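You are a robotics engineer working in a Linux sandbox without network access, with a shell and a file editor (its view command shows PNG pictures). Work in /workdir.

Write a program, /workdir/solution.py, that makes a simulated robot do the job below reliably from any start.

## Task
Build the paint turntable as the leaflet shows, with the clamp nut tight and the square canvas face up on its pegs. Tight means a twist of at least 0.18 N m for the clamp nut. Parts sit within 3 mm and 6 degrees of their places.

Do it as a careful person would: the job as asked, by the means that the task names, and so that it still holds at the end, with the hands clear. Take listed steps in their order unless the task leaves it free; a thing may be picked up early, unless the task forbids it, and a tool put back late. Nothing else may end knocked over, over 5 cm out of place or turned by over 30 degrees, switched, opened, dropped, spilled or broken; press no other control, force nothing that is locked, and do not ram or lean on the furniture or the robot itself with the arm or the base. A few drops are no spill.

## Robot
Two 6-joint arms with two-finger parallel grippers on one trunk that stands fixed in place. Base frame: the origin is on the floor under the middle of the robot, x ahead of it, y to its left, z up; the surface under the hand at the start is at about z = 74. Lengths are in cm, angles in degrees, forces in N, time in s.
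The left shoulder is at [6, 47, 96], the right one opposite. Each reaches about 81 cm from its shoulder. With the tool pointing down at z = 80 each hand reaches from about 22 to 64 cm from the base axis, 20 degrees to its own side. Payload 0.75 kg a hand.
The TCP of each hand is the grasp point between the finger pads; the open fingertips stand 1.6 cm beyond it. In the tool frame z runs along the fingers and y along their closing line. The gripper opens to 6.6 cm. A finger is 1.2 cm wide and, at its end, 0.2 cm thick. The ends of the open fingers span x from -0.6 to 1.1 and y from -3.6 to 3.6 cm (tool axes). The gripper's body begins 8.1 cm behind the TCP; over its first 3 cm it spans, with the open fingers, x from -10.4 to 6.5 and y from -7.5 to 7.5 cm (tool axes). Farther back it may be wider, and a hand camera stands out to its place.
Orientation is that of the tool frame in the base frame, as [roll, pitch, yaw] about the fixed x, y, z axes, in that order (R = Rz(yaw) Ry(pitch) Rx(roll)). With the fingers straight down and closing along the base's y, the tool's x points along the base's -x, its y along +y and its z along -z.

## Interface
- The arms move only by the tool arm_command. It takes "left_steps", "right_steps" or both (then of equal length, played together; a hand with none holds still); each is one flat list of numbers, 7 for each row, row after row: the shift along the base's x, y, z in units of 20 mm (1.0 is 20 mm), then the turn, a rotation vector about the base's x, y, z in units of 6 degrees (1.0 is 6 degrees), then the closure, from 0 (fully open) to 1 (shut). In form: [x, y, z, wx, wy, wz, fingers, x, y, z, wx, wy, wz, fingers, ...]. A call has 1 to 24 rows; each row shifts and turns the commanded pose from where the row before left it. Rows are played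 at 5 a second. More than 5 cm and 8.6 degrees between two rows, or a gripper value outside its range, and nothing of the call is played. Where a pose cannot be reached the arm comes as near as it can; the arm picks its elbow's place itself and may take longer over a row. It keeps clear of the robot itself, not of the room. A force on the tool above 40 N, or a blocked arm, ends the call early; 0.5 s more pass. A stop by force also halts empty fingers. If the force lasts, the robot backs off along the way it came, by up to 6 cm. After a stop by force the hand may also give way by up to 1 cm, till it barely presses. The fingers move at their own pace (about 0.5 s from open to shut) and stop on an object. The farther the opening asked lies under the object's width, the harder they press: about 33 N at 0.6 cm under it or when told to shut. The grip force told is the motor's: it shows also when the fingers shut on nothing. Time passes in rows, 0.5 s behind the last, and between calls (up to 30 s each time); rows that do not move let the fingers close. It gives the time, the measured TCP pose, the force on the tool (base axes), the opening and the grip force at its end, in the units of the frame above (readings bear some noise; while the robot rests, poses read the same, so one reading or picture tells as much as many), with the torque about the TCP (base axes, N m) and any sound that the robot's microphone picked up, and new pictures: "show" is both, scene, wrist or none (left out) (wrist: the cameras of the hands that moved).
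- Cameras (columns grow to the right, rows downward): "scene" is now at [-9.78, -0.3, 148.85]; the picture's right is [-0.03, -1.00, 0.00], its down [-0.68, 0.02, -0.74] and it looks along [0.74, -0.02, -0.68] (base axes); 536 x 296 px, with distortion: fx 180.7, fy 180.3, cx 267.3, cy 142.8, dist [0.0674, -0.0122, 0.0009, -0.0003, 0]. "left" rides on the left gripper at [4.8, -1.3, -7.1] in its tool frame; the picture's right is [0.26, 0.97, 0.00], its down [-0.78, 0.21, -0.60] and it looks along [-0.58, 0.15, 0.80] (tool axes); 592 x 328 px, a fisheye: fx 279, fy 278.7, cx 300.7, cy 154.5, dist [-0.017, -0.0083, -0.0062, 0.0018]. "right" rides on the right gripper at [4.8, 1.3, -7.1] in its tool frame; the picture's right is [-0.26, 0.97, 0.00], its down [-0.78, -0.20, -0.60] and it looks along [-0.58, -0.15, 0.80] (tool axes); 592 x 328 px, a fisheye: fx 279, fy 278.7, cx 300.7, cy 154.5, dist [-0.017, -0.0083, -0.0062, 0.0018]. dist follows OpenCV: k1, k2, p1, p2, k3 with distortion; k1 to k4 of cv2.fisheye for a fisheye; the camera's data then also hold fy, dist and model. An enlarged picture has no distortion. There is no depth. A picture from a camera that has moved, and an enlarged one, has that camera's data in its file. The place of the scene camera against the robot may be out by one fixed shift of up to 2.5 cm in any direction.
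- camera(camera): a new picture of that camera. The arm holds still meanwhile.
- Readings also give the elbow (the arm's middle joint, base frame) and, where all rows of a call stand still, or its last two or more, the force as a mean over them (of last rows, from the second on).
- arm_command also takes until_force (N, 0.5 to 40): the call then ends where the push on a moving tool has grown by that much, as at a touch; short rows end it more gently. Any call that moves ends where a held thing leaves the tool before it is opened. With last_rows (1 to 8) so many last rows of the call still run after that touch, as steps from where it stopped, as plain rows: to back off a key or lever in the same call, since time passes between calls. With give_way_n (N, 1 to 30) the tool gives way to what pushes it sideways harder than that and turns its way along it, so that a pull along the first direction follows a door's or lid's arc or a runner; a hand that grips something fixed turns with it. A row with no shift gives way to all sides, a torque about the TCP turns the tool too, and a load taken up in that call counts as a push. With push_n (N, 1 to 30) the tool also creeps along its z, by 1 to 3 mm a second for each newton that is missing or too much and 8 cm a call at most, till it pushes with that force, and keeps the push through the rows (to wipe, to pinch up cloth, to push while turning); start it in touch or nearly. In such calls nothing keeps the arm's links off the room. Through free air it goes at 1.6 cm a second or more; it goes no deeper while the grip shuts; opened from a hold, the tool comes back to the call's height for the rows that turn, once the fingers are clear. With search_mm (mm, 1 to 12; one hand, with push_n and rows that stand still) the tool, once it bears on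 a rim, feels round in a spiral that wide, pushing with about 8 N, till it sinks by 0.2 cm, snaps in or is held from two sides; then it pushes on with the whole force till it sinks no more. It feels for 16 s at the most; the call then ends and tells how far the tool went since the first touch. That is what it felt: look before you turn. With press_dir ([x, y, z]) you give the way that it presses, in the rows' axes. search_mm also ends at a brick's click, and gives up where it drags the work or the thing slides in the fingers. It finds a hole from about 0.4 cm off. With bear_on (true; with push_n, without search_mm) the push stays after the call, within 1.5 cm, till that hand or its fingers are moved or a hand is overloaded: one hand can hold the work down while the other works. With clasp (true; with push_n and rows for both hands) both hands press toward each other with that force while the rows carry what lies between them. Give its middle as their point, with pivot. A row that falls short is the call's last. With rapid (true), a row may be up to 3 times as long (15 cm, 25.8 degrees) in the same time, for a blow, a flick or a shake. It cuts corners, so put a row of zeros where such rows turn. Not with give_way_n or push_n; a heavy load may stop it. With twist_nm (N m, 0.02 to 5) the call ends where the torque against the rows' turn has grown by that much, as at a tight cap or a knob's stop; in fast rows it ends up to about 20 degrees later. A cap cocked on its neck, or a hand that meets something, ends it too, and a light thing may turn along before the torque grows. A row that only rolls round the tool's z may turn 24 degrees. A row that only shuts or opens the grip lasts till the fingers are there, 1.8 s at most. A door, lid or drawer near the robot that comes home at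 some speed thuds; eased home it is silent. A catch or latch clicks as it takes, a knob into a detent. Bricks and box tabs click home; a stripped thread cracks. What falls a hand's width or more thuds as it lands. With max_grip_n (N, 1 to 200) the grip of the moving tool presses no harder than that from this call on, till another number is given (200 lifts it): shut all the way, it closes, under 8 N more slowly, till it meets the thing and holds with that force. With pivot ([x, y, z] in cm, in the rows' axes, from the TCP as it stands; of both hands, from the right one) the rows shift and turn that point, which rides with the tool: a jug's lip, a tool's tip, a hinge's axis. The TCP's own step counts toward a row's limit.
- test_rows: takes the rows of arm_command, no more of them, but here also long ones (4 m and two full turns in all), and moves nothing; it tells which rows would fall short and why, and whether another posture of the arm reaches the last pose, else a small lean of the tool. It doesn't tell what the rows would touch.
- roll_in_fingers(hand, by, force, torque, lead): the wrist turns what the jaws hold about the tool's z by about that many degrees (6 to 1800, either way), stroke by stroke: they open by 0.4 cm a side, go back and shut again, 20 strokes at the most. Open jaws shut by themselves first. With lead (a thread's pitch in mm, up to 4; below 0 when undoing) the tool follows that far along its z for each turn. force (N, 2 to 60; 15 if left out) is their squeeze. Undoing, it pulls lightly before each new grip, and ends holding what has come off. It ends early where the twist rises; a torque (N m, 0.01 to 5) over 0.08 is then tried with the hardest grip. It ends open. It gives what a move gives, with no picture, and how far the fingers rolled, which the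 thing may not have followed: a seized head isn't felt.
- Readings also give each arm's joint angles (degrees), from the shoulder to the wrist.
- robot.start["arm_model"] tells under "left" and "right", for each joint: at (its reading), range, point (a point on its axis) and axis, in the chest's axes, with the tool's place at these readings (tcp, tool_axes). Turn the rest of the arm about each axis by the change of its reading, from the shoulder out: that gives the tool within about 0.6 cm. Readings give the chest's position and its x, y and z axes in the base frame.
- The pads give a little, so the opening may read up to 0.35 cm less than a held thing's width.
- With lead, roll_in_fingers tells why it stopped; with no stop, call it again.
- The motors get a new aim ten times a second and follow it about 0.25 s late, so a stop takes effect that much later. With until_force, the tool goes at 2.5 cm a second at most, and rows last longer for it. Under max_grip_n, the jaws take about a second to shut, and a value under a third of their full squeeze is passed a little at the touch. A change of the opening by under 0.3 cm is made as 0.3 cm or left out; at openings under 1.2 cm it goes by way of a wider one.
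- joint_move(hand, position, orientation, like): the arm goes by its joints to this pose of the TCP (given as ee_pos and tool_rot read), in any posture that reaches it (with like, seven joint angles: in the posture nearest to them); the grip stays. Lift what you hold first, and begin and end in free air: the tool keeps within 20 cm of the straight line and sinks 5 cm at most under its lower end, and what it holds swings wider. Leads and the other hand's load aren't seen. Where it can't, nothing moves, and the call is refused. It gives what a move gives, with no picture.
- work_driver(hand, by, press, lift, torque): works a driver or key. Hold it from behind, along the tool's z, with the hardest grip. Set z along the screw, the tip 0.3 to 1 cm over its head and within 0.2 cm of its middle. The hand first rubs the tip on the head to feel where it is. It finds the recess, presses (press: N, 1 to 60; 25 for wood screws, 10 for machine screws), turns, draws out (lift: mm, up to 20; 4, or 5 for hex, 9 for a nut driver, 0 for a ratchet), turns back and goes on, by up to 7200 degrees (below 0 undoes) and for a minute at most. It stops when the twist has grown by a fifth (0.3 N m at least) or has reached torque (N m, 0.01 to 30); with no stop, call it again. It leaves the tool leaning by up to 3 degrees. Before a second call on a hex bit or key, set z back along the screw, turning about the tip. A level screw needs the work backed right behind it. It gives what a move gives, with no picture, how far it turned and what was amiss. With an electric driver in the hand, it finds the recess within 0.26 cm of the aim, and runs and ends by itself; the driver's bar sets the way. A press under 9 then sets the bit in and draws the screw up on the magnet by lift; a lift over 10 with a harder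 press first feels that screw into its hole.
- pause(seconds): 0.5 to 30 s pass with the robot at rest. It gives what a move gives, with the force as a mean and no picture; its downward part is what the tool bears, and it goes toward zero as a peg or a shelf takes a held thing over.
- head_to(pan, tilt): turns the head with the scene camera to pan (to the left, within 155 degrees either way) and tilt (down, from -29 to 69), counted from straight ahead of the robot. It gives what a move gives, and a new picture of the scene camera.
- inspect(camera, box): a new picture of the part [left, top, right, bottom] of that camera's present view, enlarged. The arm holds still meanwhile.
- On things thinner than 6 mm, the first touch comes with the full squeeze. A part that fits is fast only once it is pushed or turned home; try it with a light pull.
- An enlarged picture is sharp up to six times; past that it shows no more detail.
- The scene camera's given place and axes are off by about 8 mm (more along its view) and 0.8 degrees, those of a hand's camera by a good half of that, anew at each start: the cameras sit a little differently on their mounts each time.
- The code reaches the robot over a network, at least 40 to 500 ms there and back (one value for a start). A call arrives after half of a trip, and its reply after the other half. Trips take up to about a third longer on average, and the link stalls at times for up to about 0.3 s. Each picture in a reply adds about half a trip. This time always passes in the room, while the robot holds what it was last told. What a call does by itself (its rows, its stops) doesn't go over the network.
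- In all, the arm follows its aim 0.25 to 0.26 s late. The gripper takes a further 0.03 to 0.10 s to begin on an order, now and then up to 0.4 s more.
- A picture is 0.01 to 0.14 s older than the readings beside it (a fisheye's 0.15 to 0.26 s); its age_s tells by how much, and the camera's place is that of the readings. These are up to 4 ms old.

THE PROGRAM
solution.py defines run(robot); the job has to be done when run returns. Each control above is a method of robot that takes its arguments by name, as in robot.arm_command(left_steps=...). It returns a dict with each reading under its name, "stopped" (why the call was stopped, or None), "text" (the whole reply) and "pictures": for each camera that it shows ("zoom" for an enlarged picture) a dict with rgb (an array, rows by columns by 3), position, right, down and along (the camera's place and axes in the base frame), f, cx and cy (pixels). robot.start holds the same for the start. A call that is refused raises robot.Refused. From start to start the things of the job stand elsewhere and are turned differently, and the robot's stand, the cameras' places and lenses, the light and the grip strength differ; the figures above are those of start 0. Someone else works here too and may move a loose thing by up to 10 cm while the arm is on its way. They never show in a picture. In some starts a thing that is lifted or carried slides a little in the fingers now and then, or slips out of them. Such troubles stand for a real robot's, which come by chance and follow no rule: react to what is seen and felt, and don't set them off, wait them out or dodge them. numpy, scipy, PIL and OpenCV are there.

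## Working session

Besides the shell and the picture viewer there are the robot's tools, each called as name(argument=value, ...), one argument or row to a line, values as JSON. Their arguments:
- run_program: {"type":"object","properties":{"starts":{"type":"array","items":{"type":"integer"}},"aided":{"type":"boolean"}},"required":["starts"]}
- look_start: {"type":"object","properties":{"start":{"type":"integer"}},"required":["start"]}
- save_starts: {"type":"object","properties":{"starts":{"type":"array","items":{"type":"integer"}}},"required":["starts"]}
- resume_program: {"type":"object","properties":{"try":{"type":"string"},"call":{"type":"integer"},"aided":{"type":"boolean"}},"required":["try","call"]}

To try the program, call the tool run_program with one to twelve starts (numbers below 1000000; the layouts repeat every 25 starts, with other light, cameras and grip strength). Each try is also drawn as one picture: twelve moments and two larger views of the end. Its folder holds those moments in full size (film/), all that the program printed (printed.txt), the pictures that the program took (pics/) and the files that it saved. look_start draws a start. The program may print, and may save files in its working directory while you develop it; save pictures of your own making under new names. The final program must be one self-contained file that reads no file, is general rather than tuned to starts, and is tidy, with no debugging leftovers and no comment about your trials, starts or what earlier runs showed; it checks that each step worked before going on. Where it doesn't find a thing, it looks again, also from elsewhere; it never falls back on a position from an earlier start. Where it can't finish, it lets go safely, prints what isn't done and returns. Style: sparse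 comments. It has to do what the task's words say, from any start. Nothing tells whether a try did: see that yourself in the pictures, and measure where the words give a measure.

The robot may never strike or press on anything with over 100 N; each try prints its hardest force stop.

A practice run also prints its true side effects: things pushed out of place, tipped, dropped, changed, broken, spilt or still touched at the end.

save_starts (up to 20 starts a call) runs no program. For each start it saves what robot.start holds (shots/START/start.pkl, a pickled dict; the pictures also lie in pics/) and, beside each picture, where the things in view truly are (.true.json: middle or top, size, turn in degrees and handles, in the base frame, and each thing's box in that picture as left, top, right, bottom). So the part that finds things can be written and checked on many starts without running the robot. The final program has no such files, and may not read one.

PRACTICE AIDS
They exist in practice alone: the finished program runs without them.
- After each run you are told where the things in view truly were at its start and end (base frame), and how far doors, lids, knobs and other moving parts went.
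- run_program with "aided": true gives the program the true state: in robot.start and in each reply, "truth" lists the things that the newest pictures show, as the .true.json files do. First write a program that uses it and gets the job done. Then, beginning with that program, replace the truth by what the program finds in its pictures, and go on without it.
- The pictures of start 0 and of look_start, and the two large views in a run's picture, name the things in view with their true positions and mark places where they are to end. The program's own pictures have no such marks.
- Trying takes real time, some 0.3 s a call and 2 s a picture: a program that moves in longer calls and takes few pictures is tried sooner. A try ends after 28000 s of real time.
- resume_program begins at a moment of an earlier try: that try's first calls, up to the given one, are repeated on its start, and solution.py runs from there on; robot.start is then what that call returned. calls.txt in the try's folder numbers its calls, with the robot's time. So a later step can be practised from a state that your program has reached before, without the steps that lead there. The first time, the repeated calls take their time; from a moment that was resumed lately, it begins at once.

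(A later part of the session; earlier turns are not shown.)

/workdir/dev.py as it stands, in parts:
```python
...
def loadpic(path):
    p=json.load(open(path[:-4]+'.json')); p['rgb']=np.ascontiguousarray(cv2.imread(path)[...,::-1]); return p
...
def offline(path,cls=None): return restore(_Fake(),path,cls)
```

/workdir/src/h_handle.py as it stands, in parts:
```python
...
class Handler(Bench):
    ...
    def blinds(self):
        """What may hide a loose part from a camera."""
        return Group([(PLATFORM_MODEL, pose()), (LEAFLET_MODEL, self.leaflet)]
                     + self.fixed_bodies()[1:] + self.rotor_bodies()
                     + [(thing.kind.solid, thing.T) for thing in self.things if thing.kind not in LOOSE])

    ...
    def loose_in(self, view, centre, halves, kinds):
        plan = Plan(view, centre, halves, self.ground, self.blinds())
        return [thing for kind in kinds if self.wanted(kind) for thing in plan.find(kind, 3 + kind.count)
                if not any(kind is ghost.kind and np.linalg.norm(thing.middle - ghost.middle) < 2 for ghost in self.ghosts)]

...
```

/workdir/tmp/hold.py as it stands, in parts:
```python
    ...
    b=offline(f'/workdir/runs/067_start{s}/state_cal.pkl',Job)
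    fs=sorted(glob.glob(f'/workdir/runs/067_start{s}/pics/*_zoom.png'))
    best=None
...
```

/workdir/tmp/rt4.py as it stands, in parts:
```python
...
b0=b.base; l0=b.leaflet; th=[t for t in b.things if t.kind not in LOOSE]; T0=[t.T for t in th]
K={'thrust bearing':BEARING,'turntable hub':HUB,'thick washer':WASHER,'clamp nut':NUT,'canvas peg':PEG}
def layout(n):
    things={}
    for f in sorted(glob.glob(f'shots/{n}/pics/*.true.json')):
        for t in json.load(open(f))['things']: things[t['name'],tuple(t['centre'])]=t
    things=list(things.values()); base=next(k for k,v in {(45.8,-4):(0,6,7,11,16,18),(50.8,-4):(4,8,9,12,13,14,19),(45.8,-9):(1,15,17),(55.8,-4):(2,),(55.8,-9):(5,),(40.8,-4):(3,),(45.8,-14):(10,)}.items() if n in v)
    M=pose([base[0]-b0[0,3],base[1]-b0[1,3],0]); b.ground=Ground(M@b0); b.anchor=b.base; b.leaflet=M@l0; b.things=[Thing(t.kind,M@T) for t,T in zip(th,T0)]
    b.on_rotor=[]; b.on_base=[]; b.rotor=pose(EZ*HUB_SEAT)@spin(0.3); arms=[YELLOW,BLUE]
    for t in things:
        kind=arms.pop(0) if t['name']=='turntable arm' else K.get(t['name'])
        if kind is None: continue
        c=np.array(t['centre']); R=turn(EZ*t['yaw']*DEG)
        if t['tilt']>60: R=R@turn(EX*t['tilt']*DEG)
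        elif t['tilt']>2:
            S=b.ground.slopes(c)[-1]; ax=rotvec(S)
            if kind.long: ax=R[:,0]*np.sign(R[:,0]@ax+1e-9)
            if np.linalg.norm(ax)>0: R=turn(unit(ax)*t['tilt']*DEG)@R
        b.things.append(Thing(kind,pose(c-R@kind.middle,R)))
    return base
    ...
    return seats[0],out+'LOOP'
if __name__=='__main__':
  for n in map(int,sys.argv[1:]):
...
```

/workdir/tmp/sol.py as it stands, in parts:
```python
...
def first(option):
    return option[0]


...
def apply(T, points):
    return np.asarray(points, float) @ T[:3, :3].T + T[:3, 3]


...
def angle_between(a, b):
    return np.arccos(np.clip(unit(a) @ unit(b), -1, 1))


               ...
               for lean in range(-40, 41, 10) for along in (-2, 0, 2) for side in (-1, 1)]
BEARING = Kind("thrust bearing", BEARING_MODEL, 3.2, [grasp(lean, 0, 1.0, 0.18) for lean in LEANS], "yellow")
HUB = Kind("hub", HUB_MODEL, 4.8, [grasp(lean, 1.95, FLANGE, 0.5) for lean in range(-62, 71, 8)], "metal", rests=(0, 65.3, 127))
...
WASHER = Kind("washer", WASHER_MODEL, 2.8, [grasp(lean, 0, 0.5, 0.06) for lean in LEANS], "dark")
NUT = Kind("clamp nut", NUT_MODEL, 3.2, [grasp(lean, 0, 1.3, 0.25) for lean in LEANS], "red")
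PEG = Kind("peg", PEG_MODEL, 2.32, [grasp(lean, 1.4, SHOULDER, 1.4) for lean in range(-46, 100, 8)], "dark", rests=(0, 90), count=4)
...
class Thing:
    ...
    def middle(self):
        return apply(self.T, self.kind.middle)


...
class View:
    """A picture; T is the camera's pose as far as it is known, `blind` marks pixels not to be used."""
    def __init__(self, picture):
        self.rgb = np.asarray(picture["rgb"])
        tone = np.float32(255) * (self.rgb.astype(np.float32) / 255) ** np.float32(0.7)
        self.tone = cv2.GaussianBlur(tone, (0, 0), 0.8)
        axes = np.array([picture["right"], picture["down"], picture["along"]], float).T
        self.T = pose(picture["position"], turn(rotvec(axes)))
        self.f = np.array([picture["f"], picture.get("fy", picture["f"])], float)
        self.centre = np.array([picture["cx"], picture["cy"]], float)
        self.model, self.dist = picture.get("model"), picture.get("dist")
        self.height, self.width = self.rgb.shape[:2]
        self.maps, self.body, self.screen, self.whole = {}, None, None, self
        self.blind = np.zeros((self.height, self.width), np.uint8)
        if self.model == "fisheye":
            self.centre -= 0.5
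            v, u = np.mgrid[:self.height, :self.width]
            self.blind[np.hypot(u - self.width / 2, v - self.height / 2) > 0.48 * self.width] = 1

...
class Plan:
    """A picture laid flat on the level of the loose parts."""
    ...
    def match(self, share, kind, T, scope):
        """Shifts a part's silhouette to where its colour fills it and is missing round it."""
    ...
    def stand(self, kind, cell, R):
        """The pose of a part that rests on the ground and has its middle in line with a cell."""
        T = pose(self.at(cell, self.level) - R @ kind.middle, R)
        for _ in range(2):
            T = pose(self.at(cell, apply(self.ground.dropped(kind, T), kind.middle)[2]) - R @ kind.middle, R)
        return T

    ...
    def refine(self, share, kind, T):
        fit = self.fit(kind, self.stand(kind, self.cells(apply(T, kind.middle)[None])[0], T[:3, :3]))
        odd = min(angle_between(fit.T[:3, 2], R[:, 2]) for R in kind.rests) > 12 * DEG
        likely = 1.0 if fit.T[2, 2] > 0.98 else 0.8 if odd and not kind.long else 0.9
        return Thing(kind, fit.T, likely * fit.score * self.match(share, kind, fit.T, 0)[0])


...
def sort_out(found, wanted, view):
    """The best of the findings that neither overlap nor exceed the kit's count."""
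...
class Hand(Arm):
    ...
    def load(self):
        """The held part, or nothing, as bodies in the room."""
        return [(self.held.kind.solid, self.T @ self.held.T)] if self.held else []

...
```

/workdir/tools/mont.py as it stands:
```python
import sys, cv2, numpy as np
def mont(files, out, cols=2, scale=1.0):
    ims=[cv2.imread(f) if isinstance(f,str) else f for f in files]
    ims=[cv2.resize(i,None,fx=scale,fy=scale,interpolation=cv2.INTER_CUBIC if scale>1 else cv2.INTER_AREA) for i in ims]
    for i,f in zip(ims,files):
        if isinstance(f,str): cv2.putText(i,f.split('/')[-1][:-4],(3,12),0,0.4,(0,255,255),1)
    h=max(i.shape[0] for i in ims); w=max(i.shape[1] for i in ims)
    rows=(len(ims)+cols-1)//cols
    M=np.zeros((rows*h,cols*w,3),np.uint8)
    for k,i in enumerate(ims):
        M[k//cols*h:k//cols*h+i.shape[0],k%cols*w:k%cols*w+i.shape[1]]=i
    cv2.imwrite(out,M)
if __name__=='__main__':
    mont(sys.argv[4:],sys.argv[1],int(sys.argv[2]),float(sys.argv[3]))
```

```bash
cd /workdir && ls runs/074_start36/pics | sed -n '1,200p' | tr '\n' ' '; echo; ls runs/074_start32/pics | tr '\n' ' ' | cut -c1-1500; echo; ls runs/074_start28/pics | tr '\n' ' '| cut -c1-1200; sed -n 119,132p runs/074_start28/calls.txt | cut -c1-420
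```

```text
000_left.json 000_left.png 000_right.json 000_right.png 000_scene.json 000_scene.png 006_scene.json 006_scene.png 007_zoom.json 007_zoom.png 008_scene.json 008_scene.png 013_zoom.json 013_zoom.png 016_zoom.json 016_zoom.png 020_zoom.json 020_zoom.png 022_left.json 022_left.png 025_left.json 025_left.png 028_left.json 028_left.png 031_left.json 031_left.png 034_left.json 034_left.png 041_zoom.json 041_zoom.png 044_zoom.json 044_zoom.png 048_zoom.json 048_zoom.png 050_right.json 050_right.png 053_right.json 053_right.png 056_right.json 056_right.png 059_right.json 059_right.png 062_right.json 062_right.png 065_zoom.json 065_zoom.png 066_zoom.json 066_zoom.png 067_zoom.json 067_zoom.png 068_zoom.json 068_zoom.png 069_zoom.json 069_zoom.png 073_left.json 073_left.png 074_zoom.json 074_zoom.png 078_zoom.json 078_zoom.png 085_zoom.json 085_zoom.png 089_left.json 089_left.png 090_zoom.json 090_zoom.png 092_left.json 092_left.png 093_zoom.json 093_zoom.png 101_left.json 101_left.png 102_zoom.json 102_zoom.png 109_left.json 109_left.png 110_zoom.json 110_zoom.png 114_right.json 114_right.png 115_zoom.json 115_zoom.png 145_right.json 145_right.png 146_zoom.json 146_zoom.png 149_zoom.json 149_zoom.png 150_zoom.json 150_zoom.png 151_zoom.json 151_zoom.png 152_zoom.json 152_zoom.png 153_zoom.json 153_zoom.png 154_zoom.json 154_zoom.png 155_zoom.json 155_zoom.png 156_zoom.json 156_zoom.png 159_left.json 159_left.png 161_left.json 161_left.png 163_left.json 163_left.png 165_left.json 165_left.png 168_left.json 168_left.png 170_left.json 170_left.png 173_right.json 173_right.png 176_right.json 176_right.png 180_zoom.json 180_zoom.png 181_zoom.json 181_zoom.png 182_zoom.json 182_zoom.png 183_zoom.json 183_zoom.png 184_zoom.json 184_zoom.png 185_zoom.json 185_zoom.png 187_zoom.json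 187_zoom.png 188_zoom.json 188_zoom.png 189_zoom.json 189_zoom.png 190_zoom.json 190_zoom.png 191_zoom.json 191_zoom.png 192_zoom.json 192_zoom.png 193_zoom.json 193_zoom.png 196_left.json 196_left.png 198_left.json 198_left.png 200_left.json 200_left.png 202_left.json 202_left.png 204_left.json 204_left.png 207_left.json 207_left.png 210_right.json 210_right.png 212_right.json 212_right.png 217_zoom.json 217_zoom.png 218_zoom.json 218_zoom.png 219_zoom.json 219_zoom.png 220_zoom.json 220_zoom.png 221_zoom.json 221_zoom.png 222_zoom.json 222_zoom.png 223_zoom.json 223_zoom.png 224_zoom.json 224_zoom.png 225_zoom.json 225_zoom.png 226_zoom.json 226_zoom.png 227_zoom.json 227_zoom.png 228_zoom.json 228_zoom.png 229_zoom.json 229_zoom.png 232_left.json 232_left.png 234_left.json 234_left.png 236_left.json 236_left.png 238_left.json 238_left.png 240_left.json 240_left.png 243_left.json 243_left.png 246_right.json 246_right.png 
000_left.json 000_left.png 000_right.json 000_right.png 000_scene.json 000_scene.png 006_scene.json 006_scene.png 007_zoom.json 007_zoom.png 008_scene.json 008_scene.png 013_zoom.json 013_zoom.png 016_zoom.json 016_zoom.png 020_zoom.json 020_zoom.png 022_left.json 022_left.png 025_left.json 025_left.png 028_left.json 028_left.png 031_left.json 031_left.png 034_left.json 034_left.png 041_zoom.json 041_zoom.png 044_zoom.json 044_zoom.png 048_zoom.json 048_zoom.png 050_right.json 050_right.png 053_right.json 053_right.png 056_right.json 056_right.png 059_right.json 059_right.png 062_right.json 062_right.png 065_zoom.json 065_zoom.png 066_zoom.json 066_zoom.png 067_zoom.json 067_zoom.png 068_zoom.json 068_zoom.png 070_zoom.json 070_zoom.png 074_left.json 074_left.png 075_zoom.json 075_zoom.png 077_zoom.json 077_zoom.png 085_zoom.json 085_zoom.png 089_left.json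 089_left.png 090_zoom.json 090_zoom.png 094_left.json 094_left.png 095_zoom.json 095_zoom.png 110_left.json 110_left.png 111_zoom.json 111_zoom.png 121_left.json 121_left.png 122_zoom.json 122_zoom.png 126_right.json 126_right.png 127_zoom.json 127_zoom.png 156_right.json 156_right.png 157_zoom.json 157_zoom.png 159_zoom.json 159_zoom.png 160_zoom.json 160_zoom.png 161_zoom.json 161_zoom.png 162_zoom.json 162_zoom.png 163_zoom.json 163_zoom.png 165_zoom.json 165_zoom.png 166_zoom.json 166_zoom.png 167_zoom.json 167_zoom.png 169_left.json 169_left.png 171_left.json 171_left.png 174_left.json 174_left.png 176_left.json 176_le

000_left.json 000_left.png 000_right.json 000_right.png 000_scene.json 000_scene.png 006_scene.json 006_scene.png 007_zoom.json 007_zoom.png 008_scene.json 008_scene.png 013_zoom.json 013_zoom.png 016_zoom.json 016_zoom.png 020_zoom.json 020_zoom.png 022_left.json 022_left.png 025_left.json 025_left.png 028_left.json 028_left.png 031_left.json 031_left.png 034_left.json 034_left.png 041_zoom.json 041_zoom.png 044_zoom.json 044_zoom.png 048_zoom.json 048_zoom.png 050_right.json 050_right.png 053_right.json 053_right.png 056_right.json 056_right.png 059_right.json 059_right.png 062_right.json 062_right.png 065_zoom.json 065_zoom.png 066_zoom.json 066_zoom.png 067_zoom.json 067_zoom.png 068_zoom.json 068_zoom.png 069_zoom.json 069_zoom.png 073_left.json 073_left.png 074_zoom.json 074_zoom.png 076_zoom.json 076_zoom.png 082_zoom.json 082_zoom.png 085_left.json 085_left.png 086_zoom.json 086_zoom.png 088_left.json 088_left.png 089_zoom.json 089_zoom.png 098_left.json 098_left.png 099_zoom.json 099_zoom.png 106_left.json 106_left.png 107_zoom.json 107_zoom.png 111_right.json 111_right.png 112_zoom.json 112_zoom.png 142_right.json 142_right.png 143_zoom.json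 143_zoom.png 146_left.json 146
119 207.8 s arm_command
120 208.0 s camera
121 208.2 s inspect
122 210.6 s arm_command
123 210.7 s inspect
124 213.2 s arm_command
125 214.7 s arm_command
126 217.1 s arm_command
127 218.3 s arm_command
128 220.0 s arm_command
129 221.1 s pause
130 222.8 s arm_command
131 224.8 s arm_command
132 225.9 s pause
```

```bash
cd /workdir && python tools/mont.py tmp/m.jpg 3 0.7 runs/074_start36/pics/069_zoom.png runs/074_start32/pics/070_zoom.png runs/074_start28/pics/146_left.png runs/074_start36/pics/163_left.png runs/074_start32/pics/174_left.png runs/074_start28/pics/149_zoom.png; ls runs/074_start28/pics | tr '\n' ' '| cut -c1190-1600; ls runs/074_start28/film
```

```text
ft.json 146_left.png 147_zoom.json 147_zoom.png 150_zoom.json 150_zoom.png 162_zoom.json 162_zoom.png 163_zoom.json 163_zoom.png 164_zoom.json 164_zoom.png 165_zoom.json 165_zoom.png 166_zoom.json 166_zoom.png 168_zoom.json 168_zoom.png 169_zoom.json 169_zoom.png 170_zoom.json 170_zoom.png 171_zoom.json 171_zoom.png 172_zoom.json 172_zoom.png 173_zoom.json 173_zoom.png 174_zoom.json 174_zoom.png 175_zoom.jso
00_0s.png
01_19s.png
02_58s.png
03_83s.png
04_109s.png
05_160s.png
06_199s.png
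07_279s.png
08_346s.png
09_433s.png
10_599s.png
11_650s.png[ WARN:0@0.041] global loadsave.cpp:275 findDecoder imread_('runs/074_start28/pics/149_zoom.png'): can't open/read file: check file path/integrity
Traceback (most recent call last):
  File "/workdir/tools/mont.py", line 14, in <module>
    mont(sys.argv[4:],sys.argv[1],int(sys.argv[2]),float(sys.argv[3]))
    ~~~~^^^^^^^^^^^^^^^^^^^^^^^^^^^^^^^^^^^^^^^^^^^^^^^^^^^^^^^^^^^^^^
  File "/workdir/tools/mont.py", line 4, in mont
    ims=[cv2.resize(i,None,fx=scale,fy=scale,interpolation=cv2.INTER_CUBIC if scale>1 else cv2.INTER_AREA) for i in ims]
         ~~~~~~~~~~^^^^^^^^^^^^^^^^^^^^^^^^^^^^^^^^^^^^^^^^^^^^^^^^^^^^^^^^^^^^^^^^^^^^^^^^^^^^^^^^^^^^^^^
cv2.error: OpenCV(4.12.0) /io/opencv/modules/imgproc/src/resize.cpp:4208: error: (-215:Assertion failed) !ssize.empty() in function 'resize'
```

View /workdir/tmp/m.jpg

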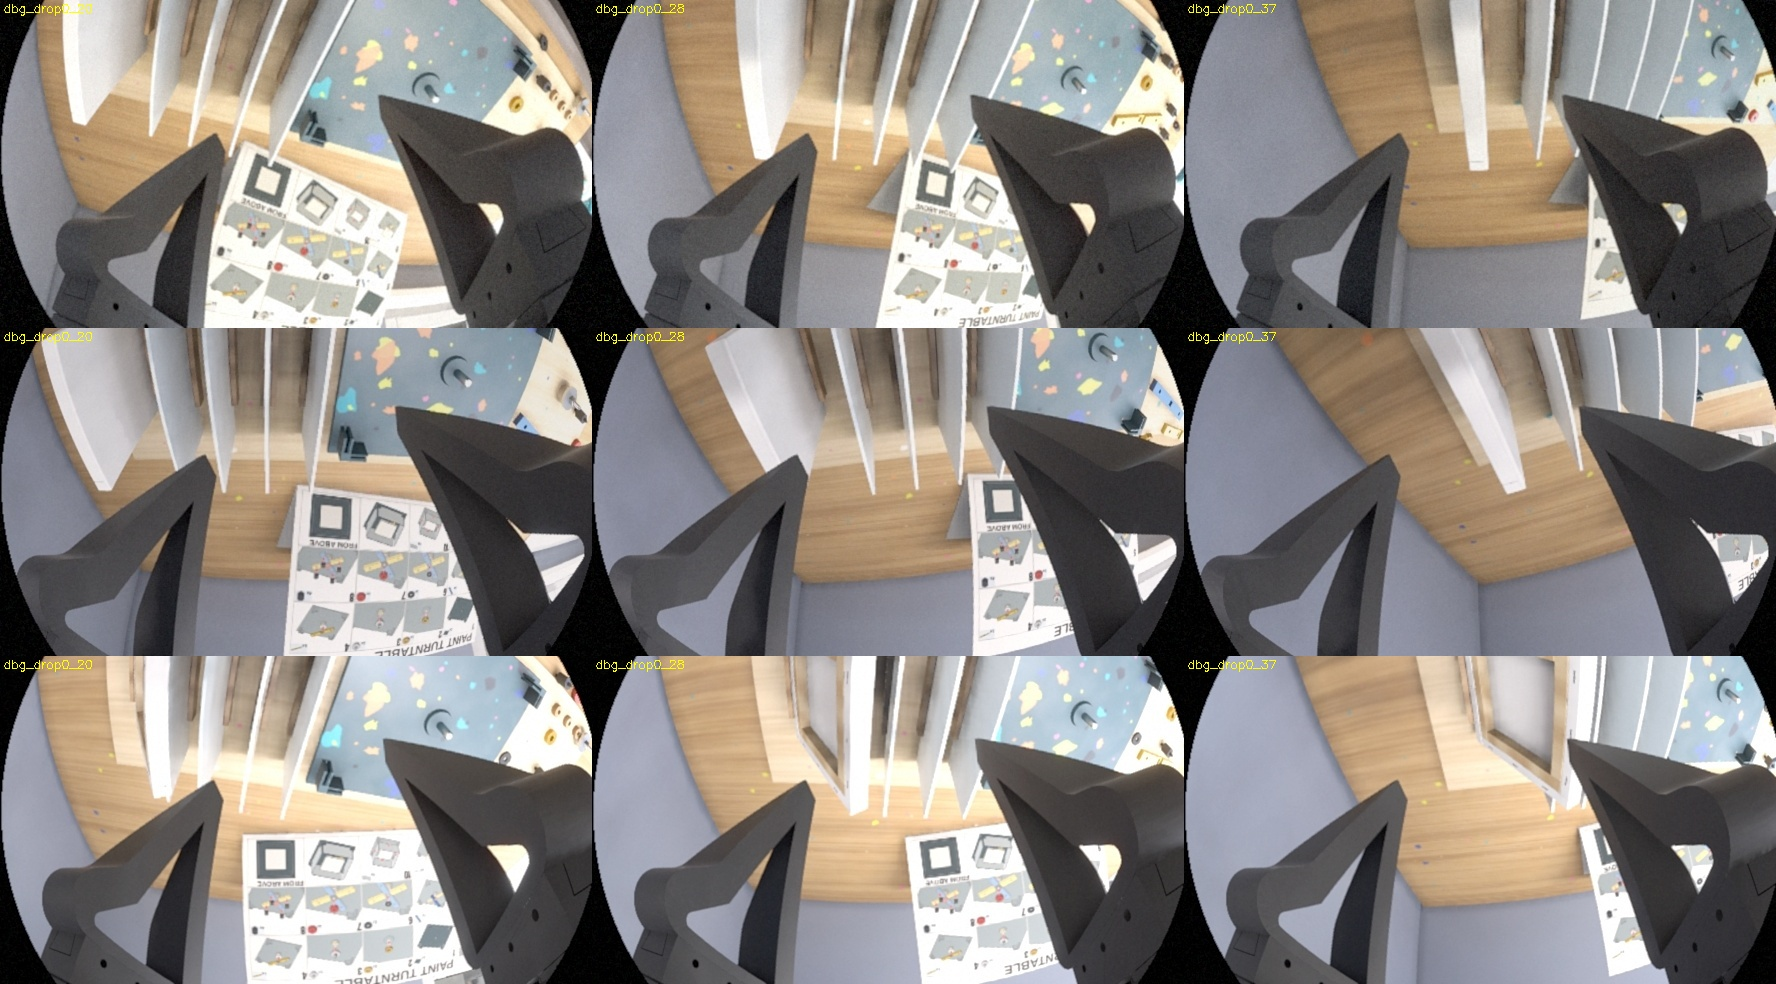

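```bash
cd /workdir && python tools/mont.py tmp/m.jpg 3 0.8 runs/074_start36/pics/069_zoom.png runs/074_start32/pics/070_zoom.png runs/074_start28/pics/146_left.png runs/074_start36/pics/165_left.png runs/074_start32/pics/174_left.png runs/074_start28/pics/150_zoom.png
```

```text
(no output)
```

View /workdir/tmp/m.jpg

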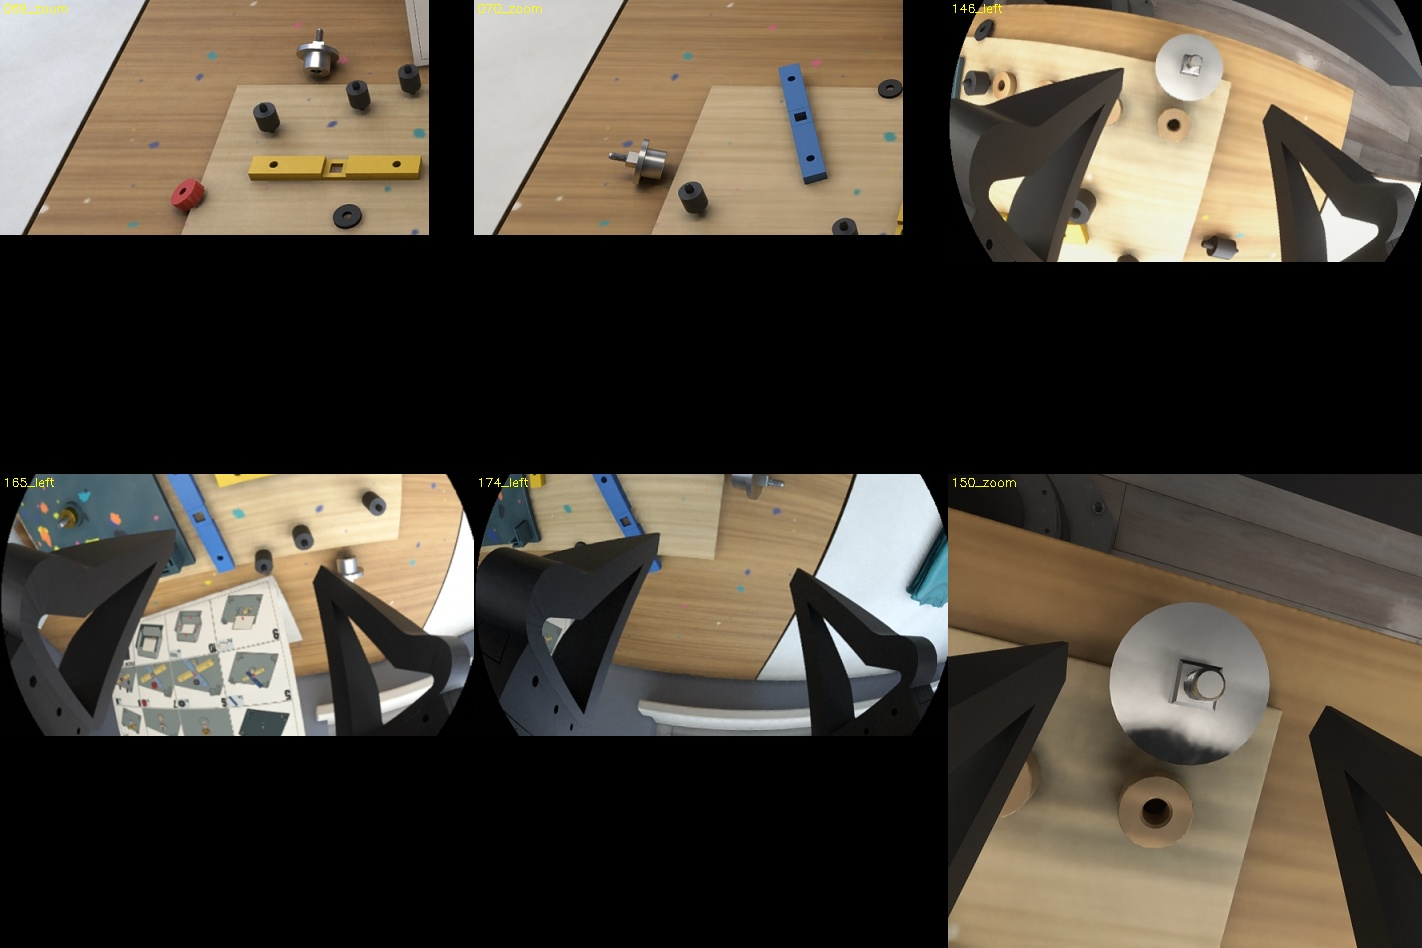

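```bash
cd /workdir && cat > tmp/h1.py <<'EOF'
from dev import *
for s,pic,tru in ((36,'069',[66.8,31.2,76.4]),(32,'070',[50,43.7,76.5])):
    b=offline(f'runs/074_start{s}/state_s0.pkl',Job)
    v=View(loadpic(f'runs/074_start{s}/pics/{pic}_zoom.png')); v.T=b.head@v.T
    centre=apply(b.ground.board,[12,42,0])
    plan=Plan(v,centre,np.array([14,19]),b.ground,b.blinds()); kind=HUB
    share=plan.share(kind)
    width=0.55*kind.radius/plan.step
    blob = cv2.GaussianBlur(share * plan.known, (0, 0), width) - 0.7 * cv2.GaussianBlur(share * plan.known, (0, 0), 2.5 * width)
    peaks = np.argwhere((blob == cv2.dilate(blob, np.ones((15, 15)))) & (blob > 0.05))
    for cell in sorted(peaks, key=lambda cell: -blob[tuple(cell)])[:5]:
        p=plan.at(cell,plan.level); print(s,p,'%.2f'%blob[tuple(cell)])
        if np.linalg.norm(p-tru)<4:
            slopes = plan.ground.slopes(p)
            tried = [plan.match(share, kind, plan.stand(kind, cell, S @ R), 1.2) for R in kind.rests for S in slopes]
            print(len(slopes))
            for sc,T in sorted(tried,key=lambda t:-t[0])[:6]:
                th=plan.refine(share,kind,T); print('   %.2f'%sc,apply(T,kind.middle),T[:3,2],'->',th.middle,th.T[:3,2],'%.2f'%th.score)
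    cv2.imwrite(f'tmp/sh{s}.png',np.uint8(share[::-1,::-1]*255))
    cv2.imwrite(f'tmp/sv{s}.png',v.rgb[...,::-1])
EOF
python - < tmp/h1.py; python tools/mont.py tmp/m.jpg 2 1.6 tmp/sv36.png tmp/sh36.png tmp/sv32.png tmp/sh32.png; python - <<'EOF'
import json,glob
for s in (6,7,11):
    for f in glob.glob(f'/workdir/shots/{s}/pics/*scene.true.json'):
        d=json.load(open(f)); d=d if isinstance(d,list) else d.get('things',d)
        print(s,[t for t in d if 'hub' in t['name']])
EOF
```

```text
36 [71.94 56.84 76.2 ] 0.56
36 [43.98 56.84 76.2 ] 0.56
36 [61.74 56.84 76.2 ] 0.56
36 [55.86 56.84 76.2 ] 0.56
36 [66.66 31.52 76.2 ] 0.43
1
   0.46 [65.87 30.49 75.82] [-0.51 -0.61 -0.6 ] -> [65.79 30.62 75.84] [-0.53 -0.61 -0.59] 0.12
   0.46 [67.56 31.28 76.47] [ 0.89 -0.16  0.42] -> [67.44 31.24 76.41] [ 0.91 -0.1   0.41] 0.16
   0.43 [67.32 31.28 76.47] [0.89 0.16 0.42] -> [67.22 31.23 76.44] [0.89 0.15 0.43] 0.18
   0.42 [65.87 32.17 75.82] [-0.51  0.61 -0.6 ] -> [65.62 32.   75.78] [-0.51  0.62 -0.59] 0.11
   0.42 [66.11 31.69 75.82] [-0.27  0.75 -0.6 ] -> [66.13 31.53 75.76] [-0.22  0.75 -0.62] 0.10
   0.41 [67.08 32.36 76.47] [0.31 0.85 0.42] -> [67.08 32.37 76.49] [0.25 0.87 0.43] 0.12
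32 [43.37 56.94 76.2 ] 0.56
32 [60.05 56.94 76.2 ] 0.56
32 [52.25 56.94 76.2 ] 0.56
32 [68.93 56.94 76.2 ] 0.56
32 [50.33 43.14 76.2 ] 0.41
1
   0.42 [49.45 43.13 75.82] [-0.69  0.4  -0.6 ] -> [49.38 43.12 75.82] [-0.72  0.37 -0.58] 0.14
   0.41 [51.06 44.16 76.47] [0.31 0.85 0.42] -> [51.01 44.19 76.49] [0.31 0.84 0.44] 0.09
   0.41 [49.45 42.77 75.82] [-0.79  0.14 -0.6 ] -> [49.29 42.81 75.9 ] [-0.81  0.16 -0.56] 0.20
   0.38 [49.74 44.04 76.47] [0.   0.91 0.42] -> [49.88 43.98 76.37] [0.09 0.92 0.39] 0.13
   0.38 [50.46 43.09 76.47] [0.89 0.16 0.42] -> [50.45 43.17 76.37] [0.92 0.18 0.36] 0.11
   0.37 [49.45 43.01 75.82] [-0.69 -0.4  -0.6 ] -> [49.45 42.99 75.87] [-0.72 -0.41 -0.56] 0.11
6 [{'name': 'turntable hub', 'centre': [42.7, 43.2, 76.5], 'size': [4.8, 4.8, 5.3], 'yaw': 12.0, 'tilt': 65, 'foot_top_z': [72.8, 80.2], 'box': [163, 116, 176, 127]}]
7 [{'name': 'turntable hub', 'centre': [50.0, 43.7, 76.5], 'size': [4.8, 4.8, 5.3], 'yaw': -111.0, 'tilt': 65, 'foot_top_z': [72.8, 80.2], 'box': [134, 159, 150, 172]}]
11 [{'name': 'turntable hub', 'centre': [66.8, 31.2, 76.4], 'size': [4.8, 4.8, 5.3], 'yaw': 26.0, 'tilt': 66, 'foot_top_z': [72.8, 80.1], 'box': [141, 89, 156, 105]}]
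```

View /workdir/tmp/m.jpg

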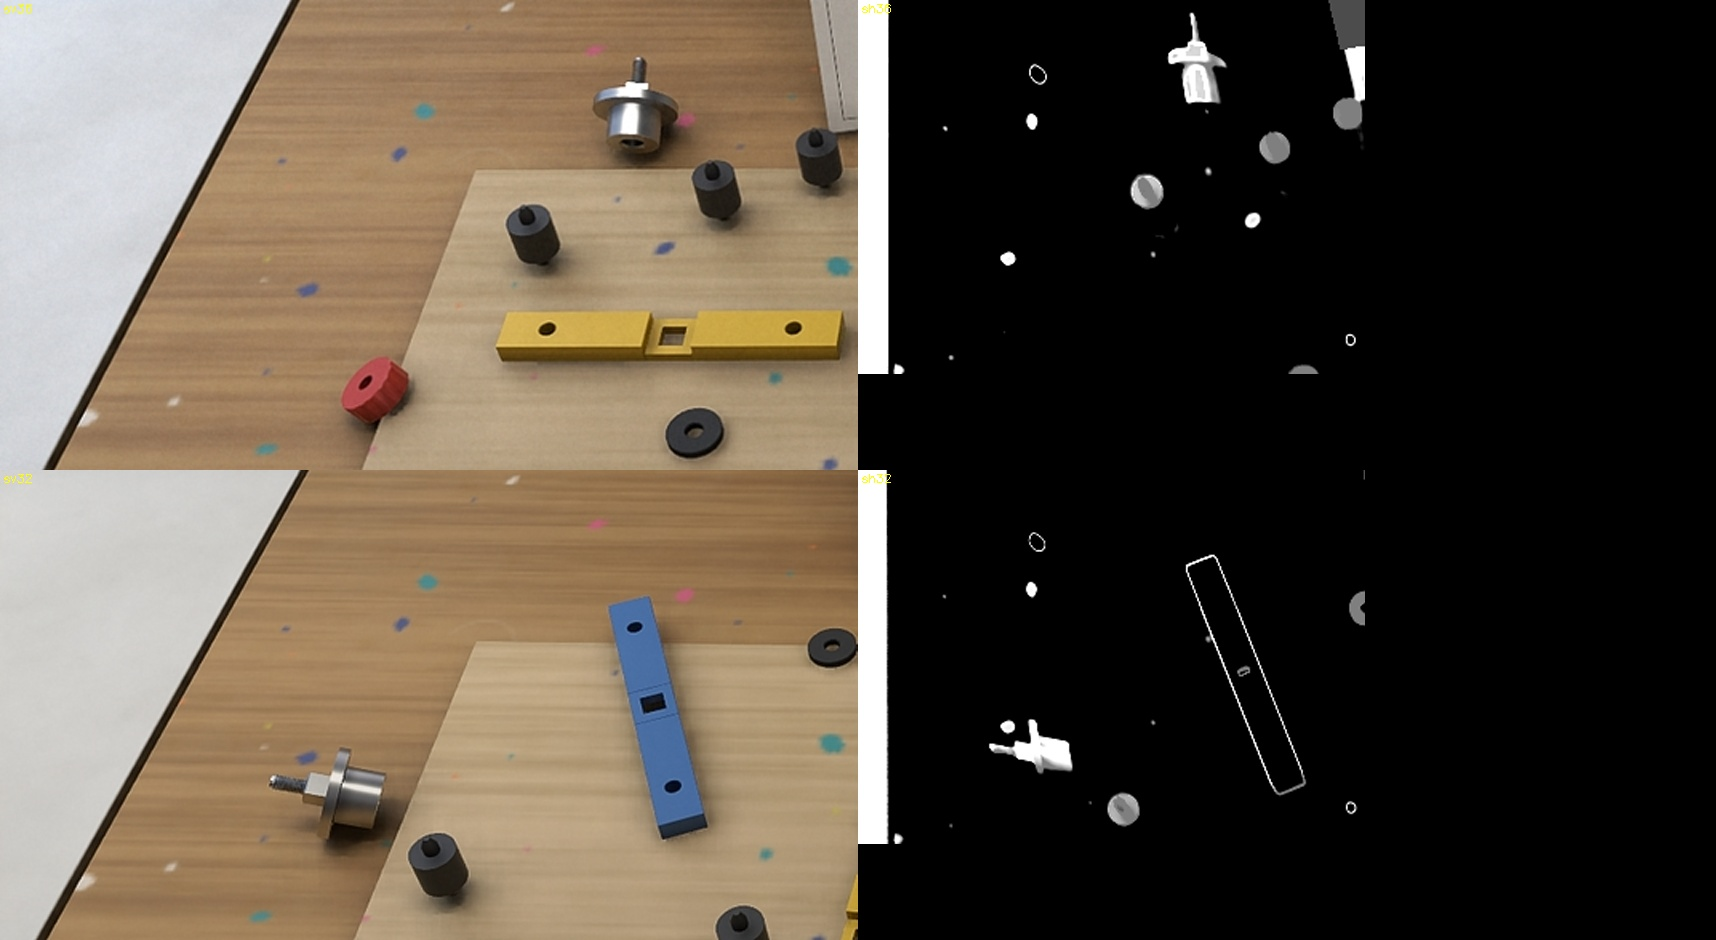

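```bash
cd /workdir && ls runs | sed 's/_start/ /' | awk '{a[$1]=a[$1]" "$2} END{for(k in a) print k":"a[k]}' | sort | tr '\n' ';'; echo; ls -d runs/*/state_s0.pkl | wc -l; ls runs/074_start36 | grep -v "^dbg\|^view"; du -sh runs; df -h . | tail -1
```

```text
002: 0;003: 0;005: 7;006: 3;007: 0;008: 0 1 3 4;009: 3 7;010: 0;011: 0;012: 0;013: 0;014: 0;015: 0;016: 0;017: 0;018: 3 7;019: 1 11 16 19 3 7;020: 0;021: 0;022: 0;023: 0;024: 0;025: 0;026: 0;027: 0;028: 0;029: 0;030: 0;031: 0;032: 0;033: 0;034: 0;035: 0;036: 0;037: 0;038: 0;039: 0;040: 0;041: 0;042: 0;043: 0;044: 0;045: 0;046: 0;047: 0;048: 0;049: 0;050: 0;051: 0;052: 0;053: 0;054: 0;055: 0;056: 0;057: 0;058: 0;059: 0;060: 0;061: 0;062: 0;063: 0;064: 0;065: 0;066: 0;067: 0 1 12 2 4 6;068: 0 1 2;069: 0 1 2;070: 10 13 17 18 2 6;071: 0 1 2 3;072: 12 13 15 17 3 5;073: 10 2 3 4;074: 28 29 32 36 41 44;
23
calls.txt
film
film.png
log.txt
pics
printed.txt
solution.py
state_s0.pkl
state_s1.pkl
state_s2.pkl
state_s3.pkl
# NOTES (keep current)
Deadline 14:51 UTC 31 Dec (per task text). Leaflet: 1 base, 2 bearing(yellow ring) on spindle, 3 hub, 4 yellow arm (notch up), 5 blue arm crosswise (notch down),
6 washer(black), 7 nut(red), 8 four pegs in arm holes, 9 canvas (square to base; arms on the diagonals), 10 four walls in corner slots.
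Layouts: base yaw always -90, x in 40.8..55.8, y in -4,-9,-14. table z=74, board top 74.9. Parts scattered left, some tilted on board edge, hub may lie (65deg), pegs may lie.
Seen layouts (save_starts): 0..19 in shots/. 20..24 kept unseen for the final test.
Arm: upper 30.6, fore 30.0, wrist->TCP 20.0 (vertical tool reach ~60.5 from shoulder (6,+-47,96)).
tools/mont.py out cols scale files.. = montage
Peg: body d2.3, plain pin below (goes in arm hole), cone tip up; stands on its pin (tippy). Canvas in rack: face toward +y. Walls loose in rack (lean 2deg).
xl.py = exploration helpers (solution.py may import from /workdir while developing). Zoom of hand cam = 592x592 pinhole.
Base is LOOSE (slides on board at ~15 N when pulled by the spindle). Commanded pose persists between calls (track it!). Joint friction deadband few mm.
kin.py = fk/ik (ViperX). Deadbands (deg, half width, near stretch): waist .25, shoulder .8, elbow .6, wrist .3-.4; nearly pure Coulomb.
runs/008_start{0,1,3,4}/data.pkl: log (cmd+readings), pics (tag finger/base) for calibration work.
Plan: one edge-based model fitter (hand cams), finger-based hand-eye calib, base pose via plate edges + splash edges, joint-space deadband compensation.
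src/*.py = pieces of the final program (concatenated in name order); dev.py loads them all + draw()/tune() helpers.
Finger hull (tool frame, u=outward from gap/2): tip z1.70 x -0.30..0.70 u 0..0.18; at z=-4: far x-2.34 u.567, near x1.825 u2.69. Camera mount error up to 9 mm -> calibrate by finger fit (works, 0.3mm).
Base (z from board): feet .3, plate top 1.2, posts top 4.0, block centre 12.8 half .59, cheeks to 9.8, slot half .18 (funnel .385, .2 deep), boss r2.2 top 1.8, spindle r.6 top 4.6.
Joints creep toward the command (tau~25 s) and the READINGS FOLLOW it (no hidden backlash; true-read const to 0.2mm). Picture is 0.22 s old: wait 0.5 s extra after a move. Fisheye centre -0.5 px.
8.9G	runs
/dev/vda        252G   12G   71G  14% /
```

```bash
cd /workdir && cat > tmp/sreg.py <<'EOF'
from dev import *
import re
NAMES={'thrust bearing':['thrust bearing'],'turntable hub':['hub'],'turntable arm':['yellow arm','blue arm'],'thick washer':['washer'],'clamp nut':['clamp nut'],'canvas peg':['peg']}
def truth(s):
    d=json.load(open(glob.glob(f'/workdir/shots/{s%25}/pics/*scene.true.json')[0])); d=d if isinstance(d,list) else d.get('things',d)
    out=[t for t in d if t['name'] in NAMES]
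    for f in glob.glob(f'/workdir/shots/{s%25}/pics/*[lt].true.json'):
        e=json.load(open(f)); e=e if isinstance(e,list) else e.get('things',e)
        out+=[t for t in e if t['name'] in NAMES and all(t['centre']!=o['centre'] for o in out)]
    return out
def views_of(d):
    b=offline(d+'/state_s0.pkl',Job)
    zs=[];
    for f in sorted(glob.glob(d+'/pics/*_zoom.png')):
        p=json.load(open(f[:-4]+'.json'))
        if p['position'][2]>140: zs.append(f)
    hand=[int(os.path.basename(f)[:3]) for f in sorted(glob.glob(d+'/pics/*_left.png'))]
    zs=zs[1:]; first=[f for f in zs if int(os.path.basename(f)[:3])<=int(os.path.basename(zs[0])[:3])+6]
    return b,first[-4:] if len(first)<=5 else first[1:5]
def test(d):
    s=int(d.split('start')[1]); b,fs=views_of(d); found=[]; b.things=[t for t in b.things if t.kind not in LOOSE]; t0=time.time()
    for (x,y),f in zip(itertools.product((-10,12),(12,42)),fs):
        v=View(loadpic(f)); v.T=b.head@v.T
        found+=b.loose_in(v,apply(b.ground.board,[x,y,0]),np.array([14,19]),LOOSE)
    th=sort_out(found,b.wanted,v); tr=truth(s); out=[]
    off=b.ground.board[:2,3]
    for t in tr:
        m=[k for k in th if k.kind.name in NAMES[t['name']] and np.linalg.norm(k.middle-t['centre'])<1.8]
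        if not m: out.append('MISS %s%s'%(t['name'][-6:],t['centre']))
        elif m[0].score<0.45 or abs(angle_between(m[0].T[:3,2],EZ)/DEG-t['tilt'])>12 or m[0].kind is HUB: out.append('%s %.2f tilt %.0f/%d'%(m[0].kind.name,m[0].score,angle_between(m[0].T[:3,2],EZ)/DEG,t['tilt']))
    for k in th:
        if not any(k.kind.name in NAMES[t['name']] and np.linalg.norm(k.middle-t['centre'])<1.8 for t in tr): out.append('FALSE %s%s %.2f'%(k.kind.name,k.middle.round(1),k.score))
    fh=[k.score for k in found if k.kind is HUB and not any(t['name']=='turntable hub' and np.linalg.norm(k.middle-t['centre'])<3 for t in tr)]
    print(d[5:],len(tr),'; '.join(out),'| false hub %.2f'%max(fh+[0]),'%.0fs'%(time.time()-t0),flush=True)
if __name__=='__main__':
    ds=sorted(os.path.dirname(p) for pat in sys.argv[2:] for p in glob.glob(f'runs/{pat}/state_s0.pkl'))
    for d in ds[int(sys.argv[1])::2]:
        try: test(d)
        except Exception as e: print(d,'ERR',repr(e))
EOF
cat > tmp/sreg.sh <<'EOF'
(python - 0 "$@" < tmp/sreg.py > tmp/p1a.txt 2>&1 & python - 1 "$@" < tmp/sreg.py > tmp/p1b.txt 2>&1; wait); cat tmp/p1a.txt tmp/p1b.txt | sort
EOF
bash tmp/sreg.sh '07*'
```

```text
070_start10 10 hub 0.64 tilt 1/0; blue arm 0.43 tilt 1/0 | false hub 0.00 7s
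070_start13 10 hub 0.60 tilt 0/0; yellow arm 0.37 tilt 24/24 | false hub 0.00 7s
070_start17 10 hub 0.59 tilt 0/0 | false hub 0.00 8s
070_start18 10 hub 0.55 tilt 0/0; blue arm 0.40 tilt 1/0; washer 0.31 tilt 31/41 | false hub 0.00 6s
070_start2 10 hub 0.51 tilt 0/0 | false hub 0.00 6s
070_start6 10 hub 0.32 tilt 65/65 | false hub 0.00 7s
072_start12 10 hub 0.56 tilt 0/0 | false hub 0.00 7s
072_start13 10 hub 0.58 tilt 0/0; yellow arm 0.36 tilt 23/24 | false hub 0.00 7s
072_start15 10 hub 0.61 tilt 1/0; yellow arm 0.43 tilt 19/19 | false hub 0.00 7s
072_start17 10 hub 0.60 tilt 0/0 | false hub 0.00 9s
072_start3 10 MISS le hub[23.9, 36.0, 77.5]; MISS le arm[54.5, 32.8, 75.5]; washer 0.63 tilt 11/25; MISS as peg[42.7, 34.5, 77.0]; MISS as peg[36.4, 29.8, 77.0]; MISS as peg[39.7, 43.4, 75.1]; MISS mp nut[54.8, 18.9, 75.5] | false hub 0.00 3s
072_start5 10 hub 0.59 tilt 0/0 | false hub 0.00 10s
074_start28 10 hub 0.60 tilt 0/0; washer 0.62 tilt 7/25 | false hub 0.00 8s
074_start29 10 hub 0.35 tilt 71/0; peg 0.41 tilt 1/0; peg 0.41 tilt 0/0 | false hub 0.00 8s
074_start32 10 MISS le hub[50.0, 43.7, 76.5] | false hub 0.00 7s
074_start36 10 MISS le hub[66.8, 31.2, 76.4] | false hub 0.00 9s
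074_start41 10 hub 0.55 tilt 0/0 | false hub 0.00 6s
074_start44 10 hub 0.37 tilt 5/0 | false hub 0.00 5s
```

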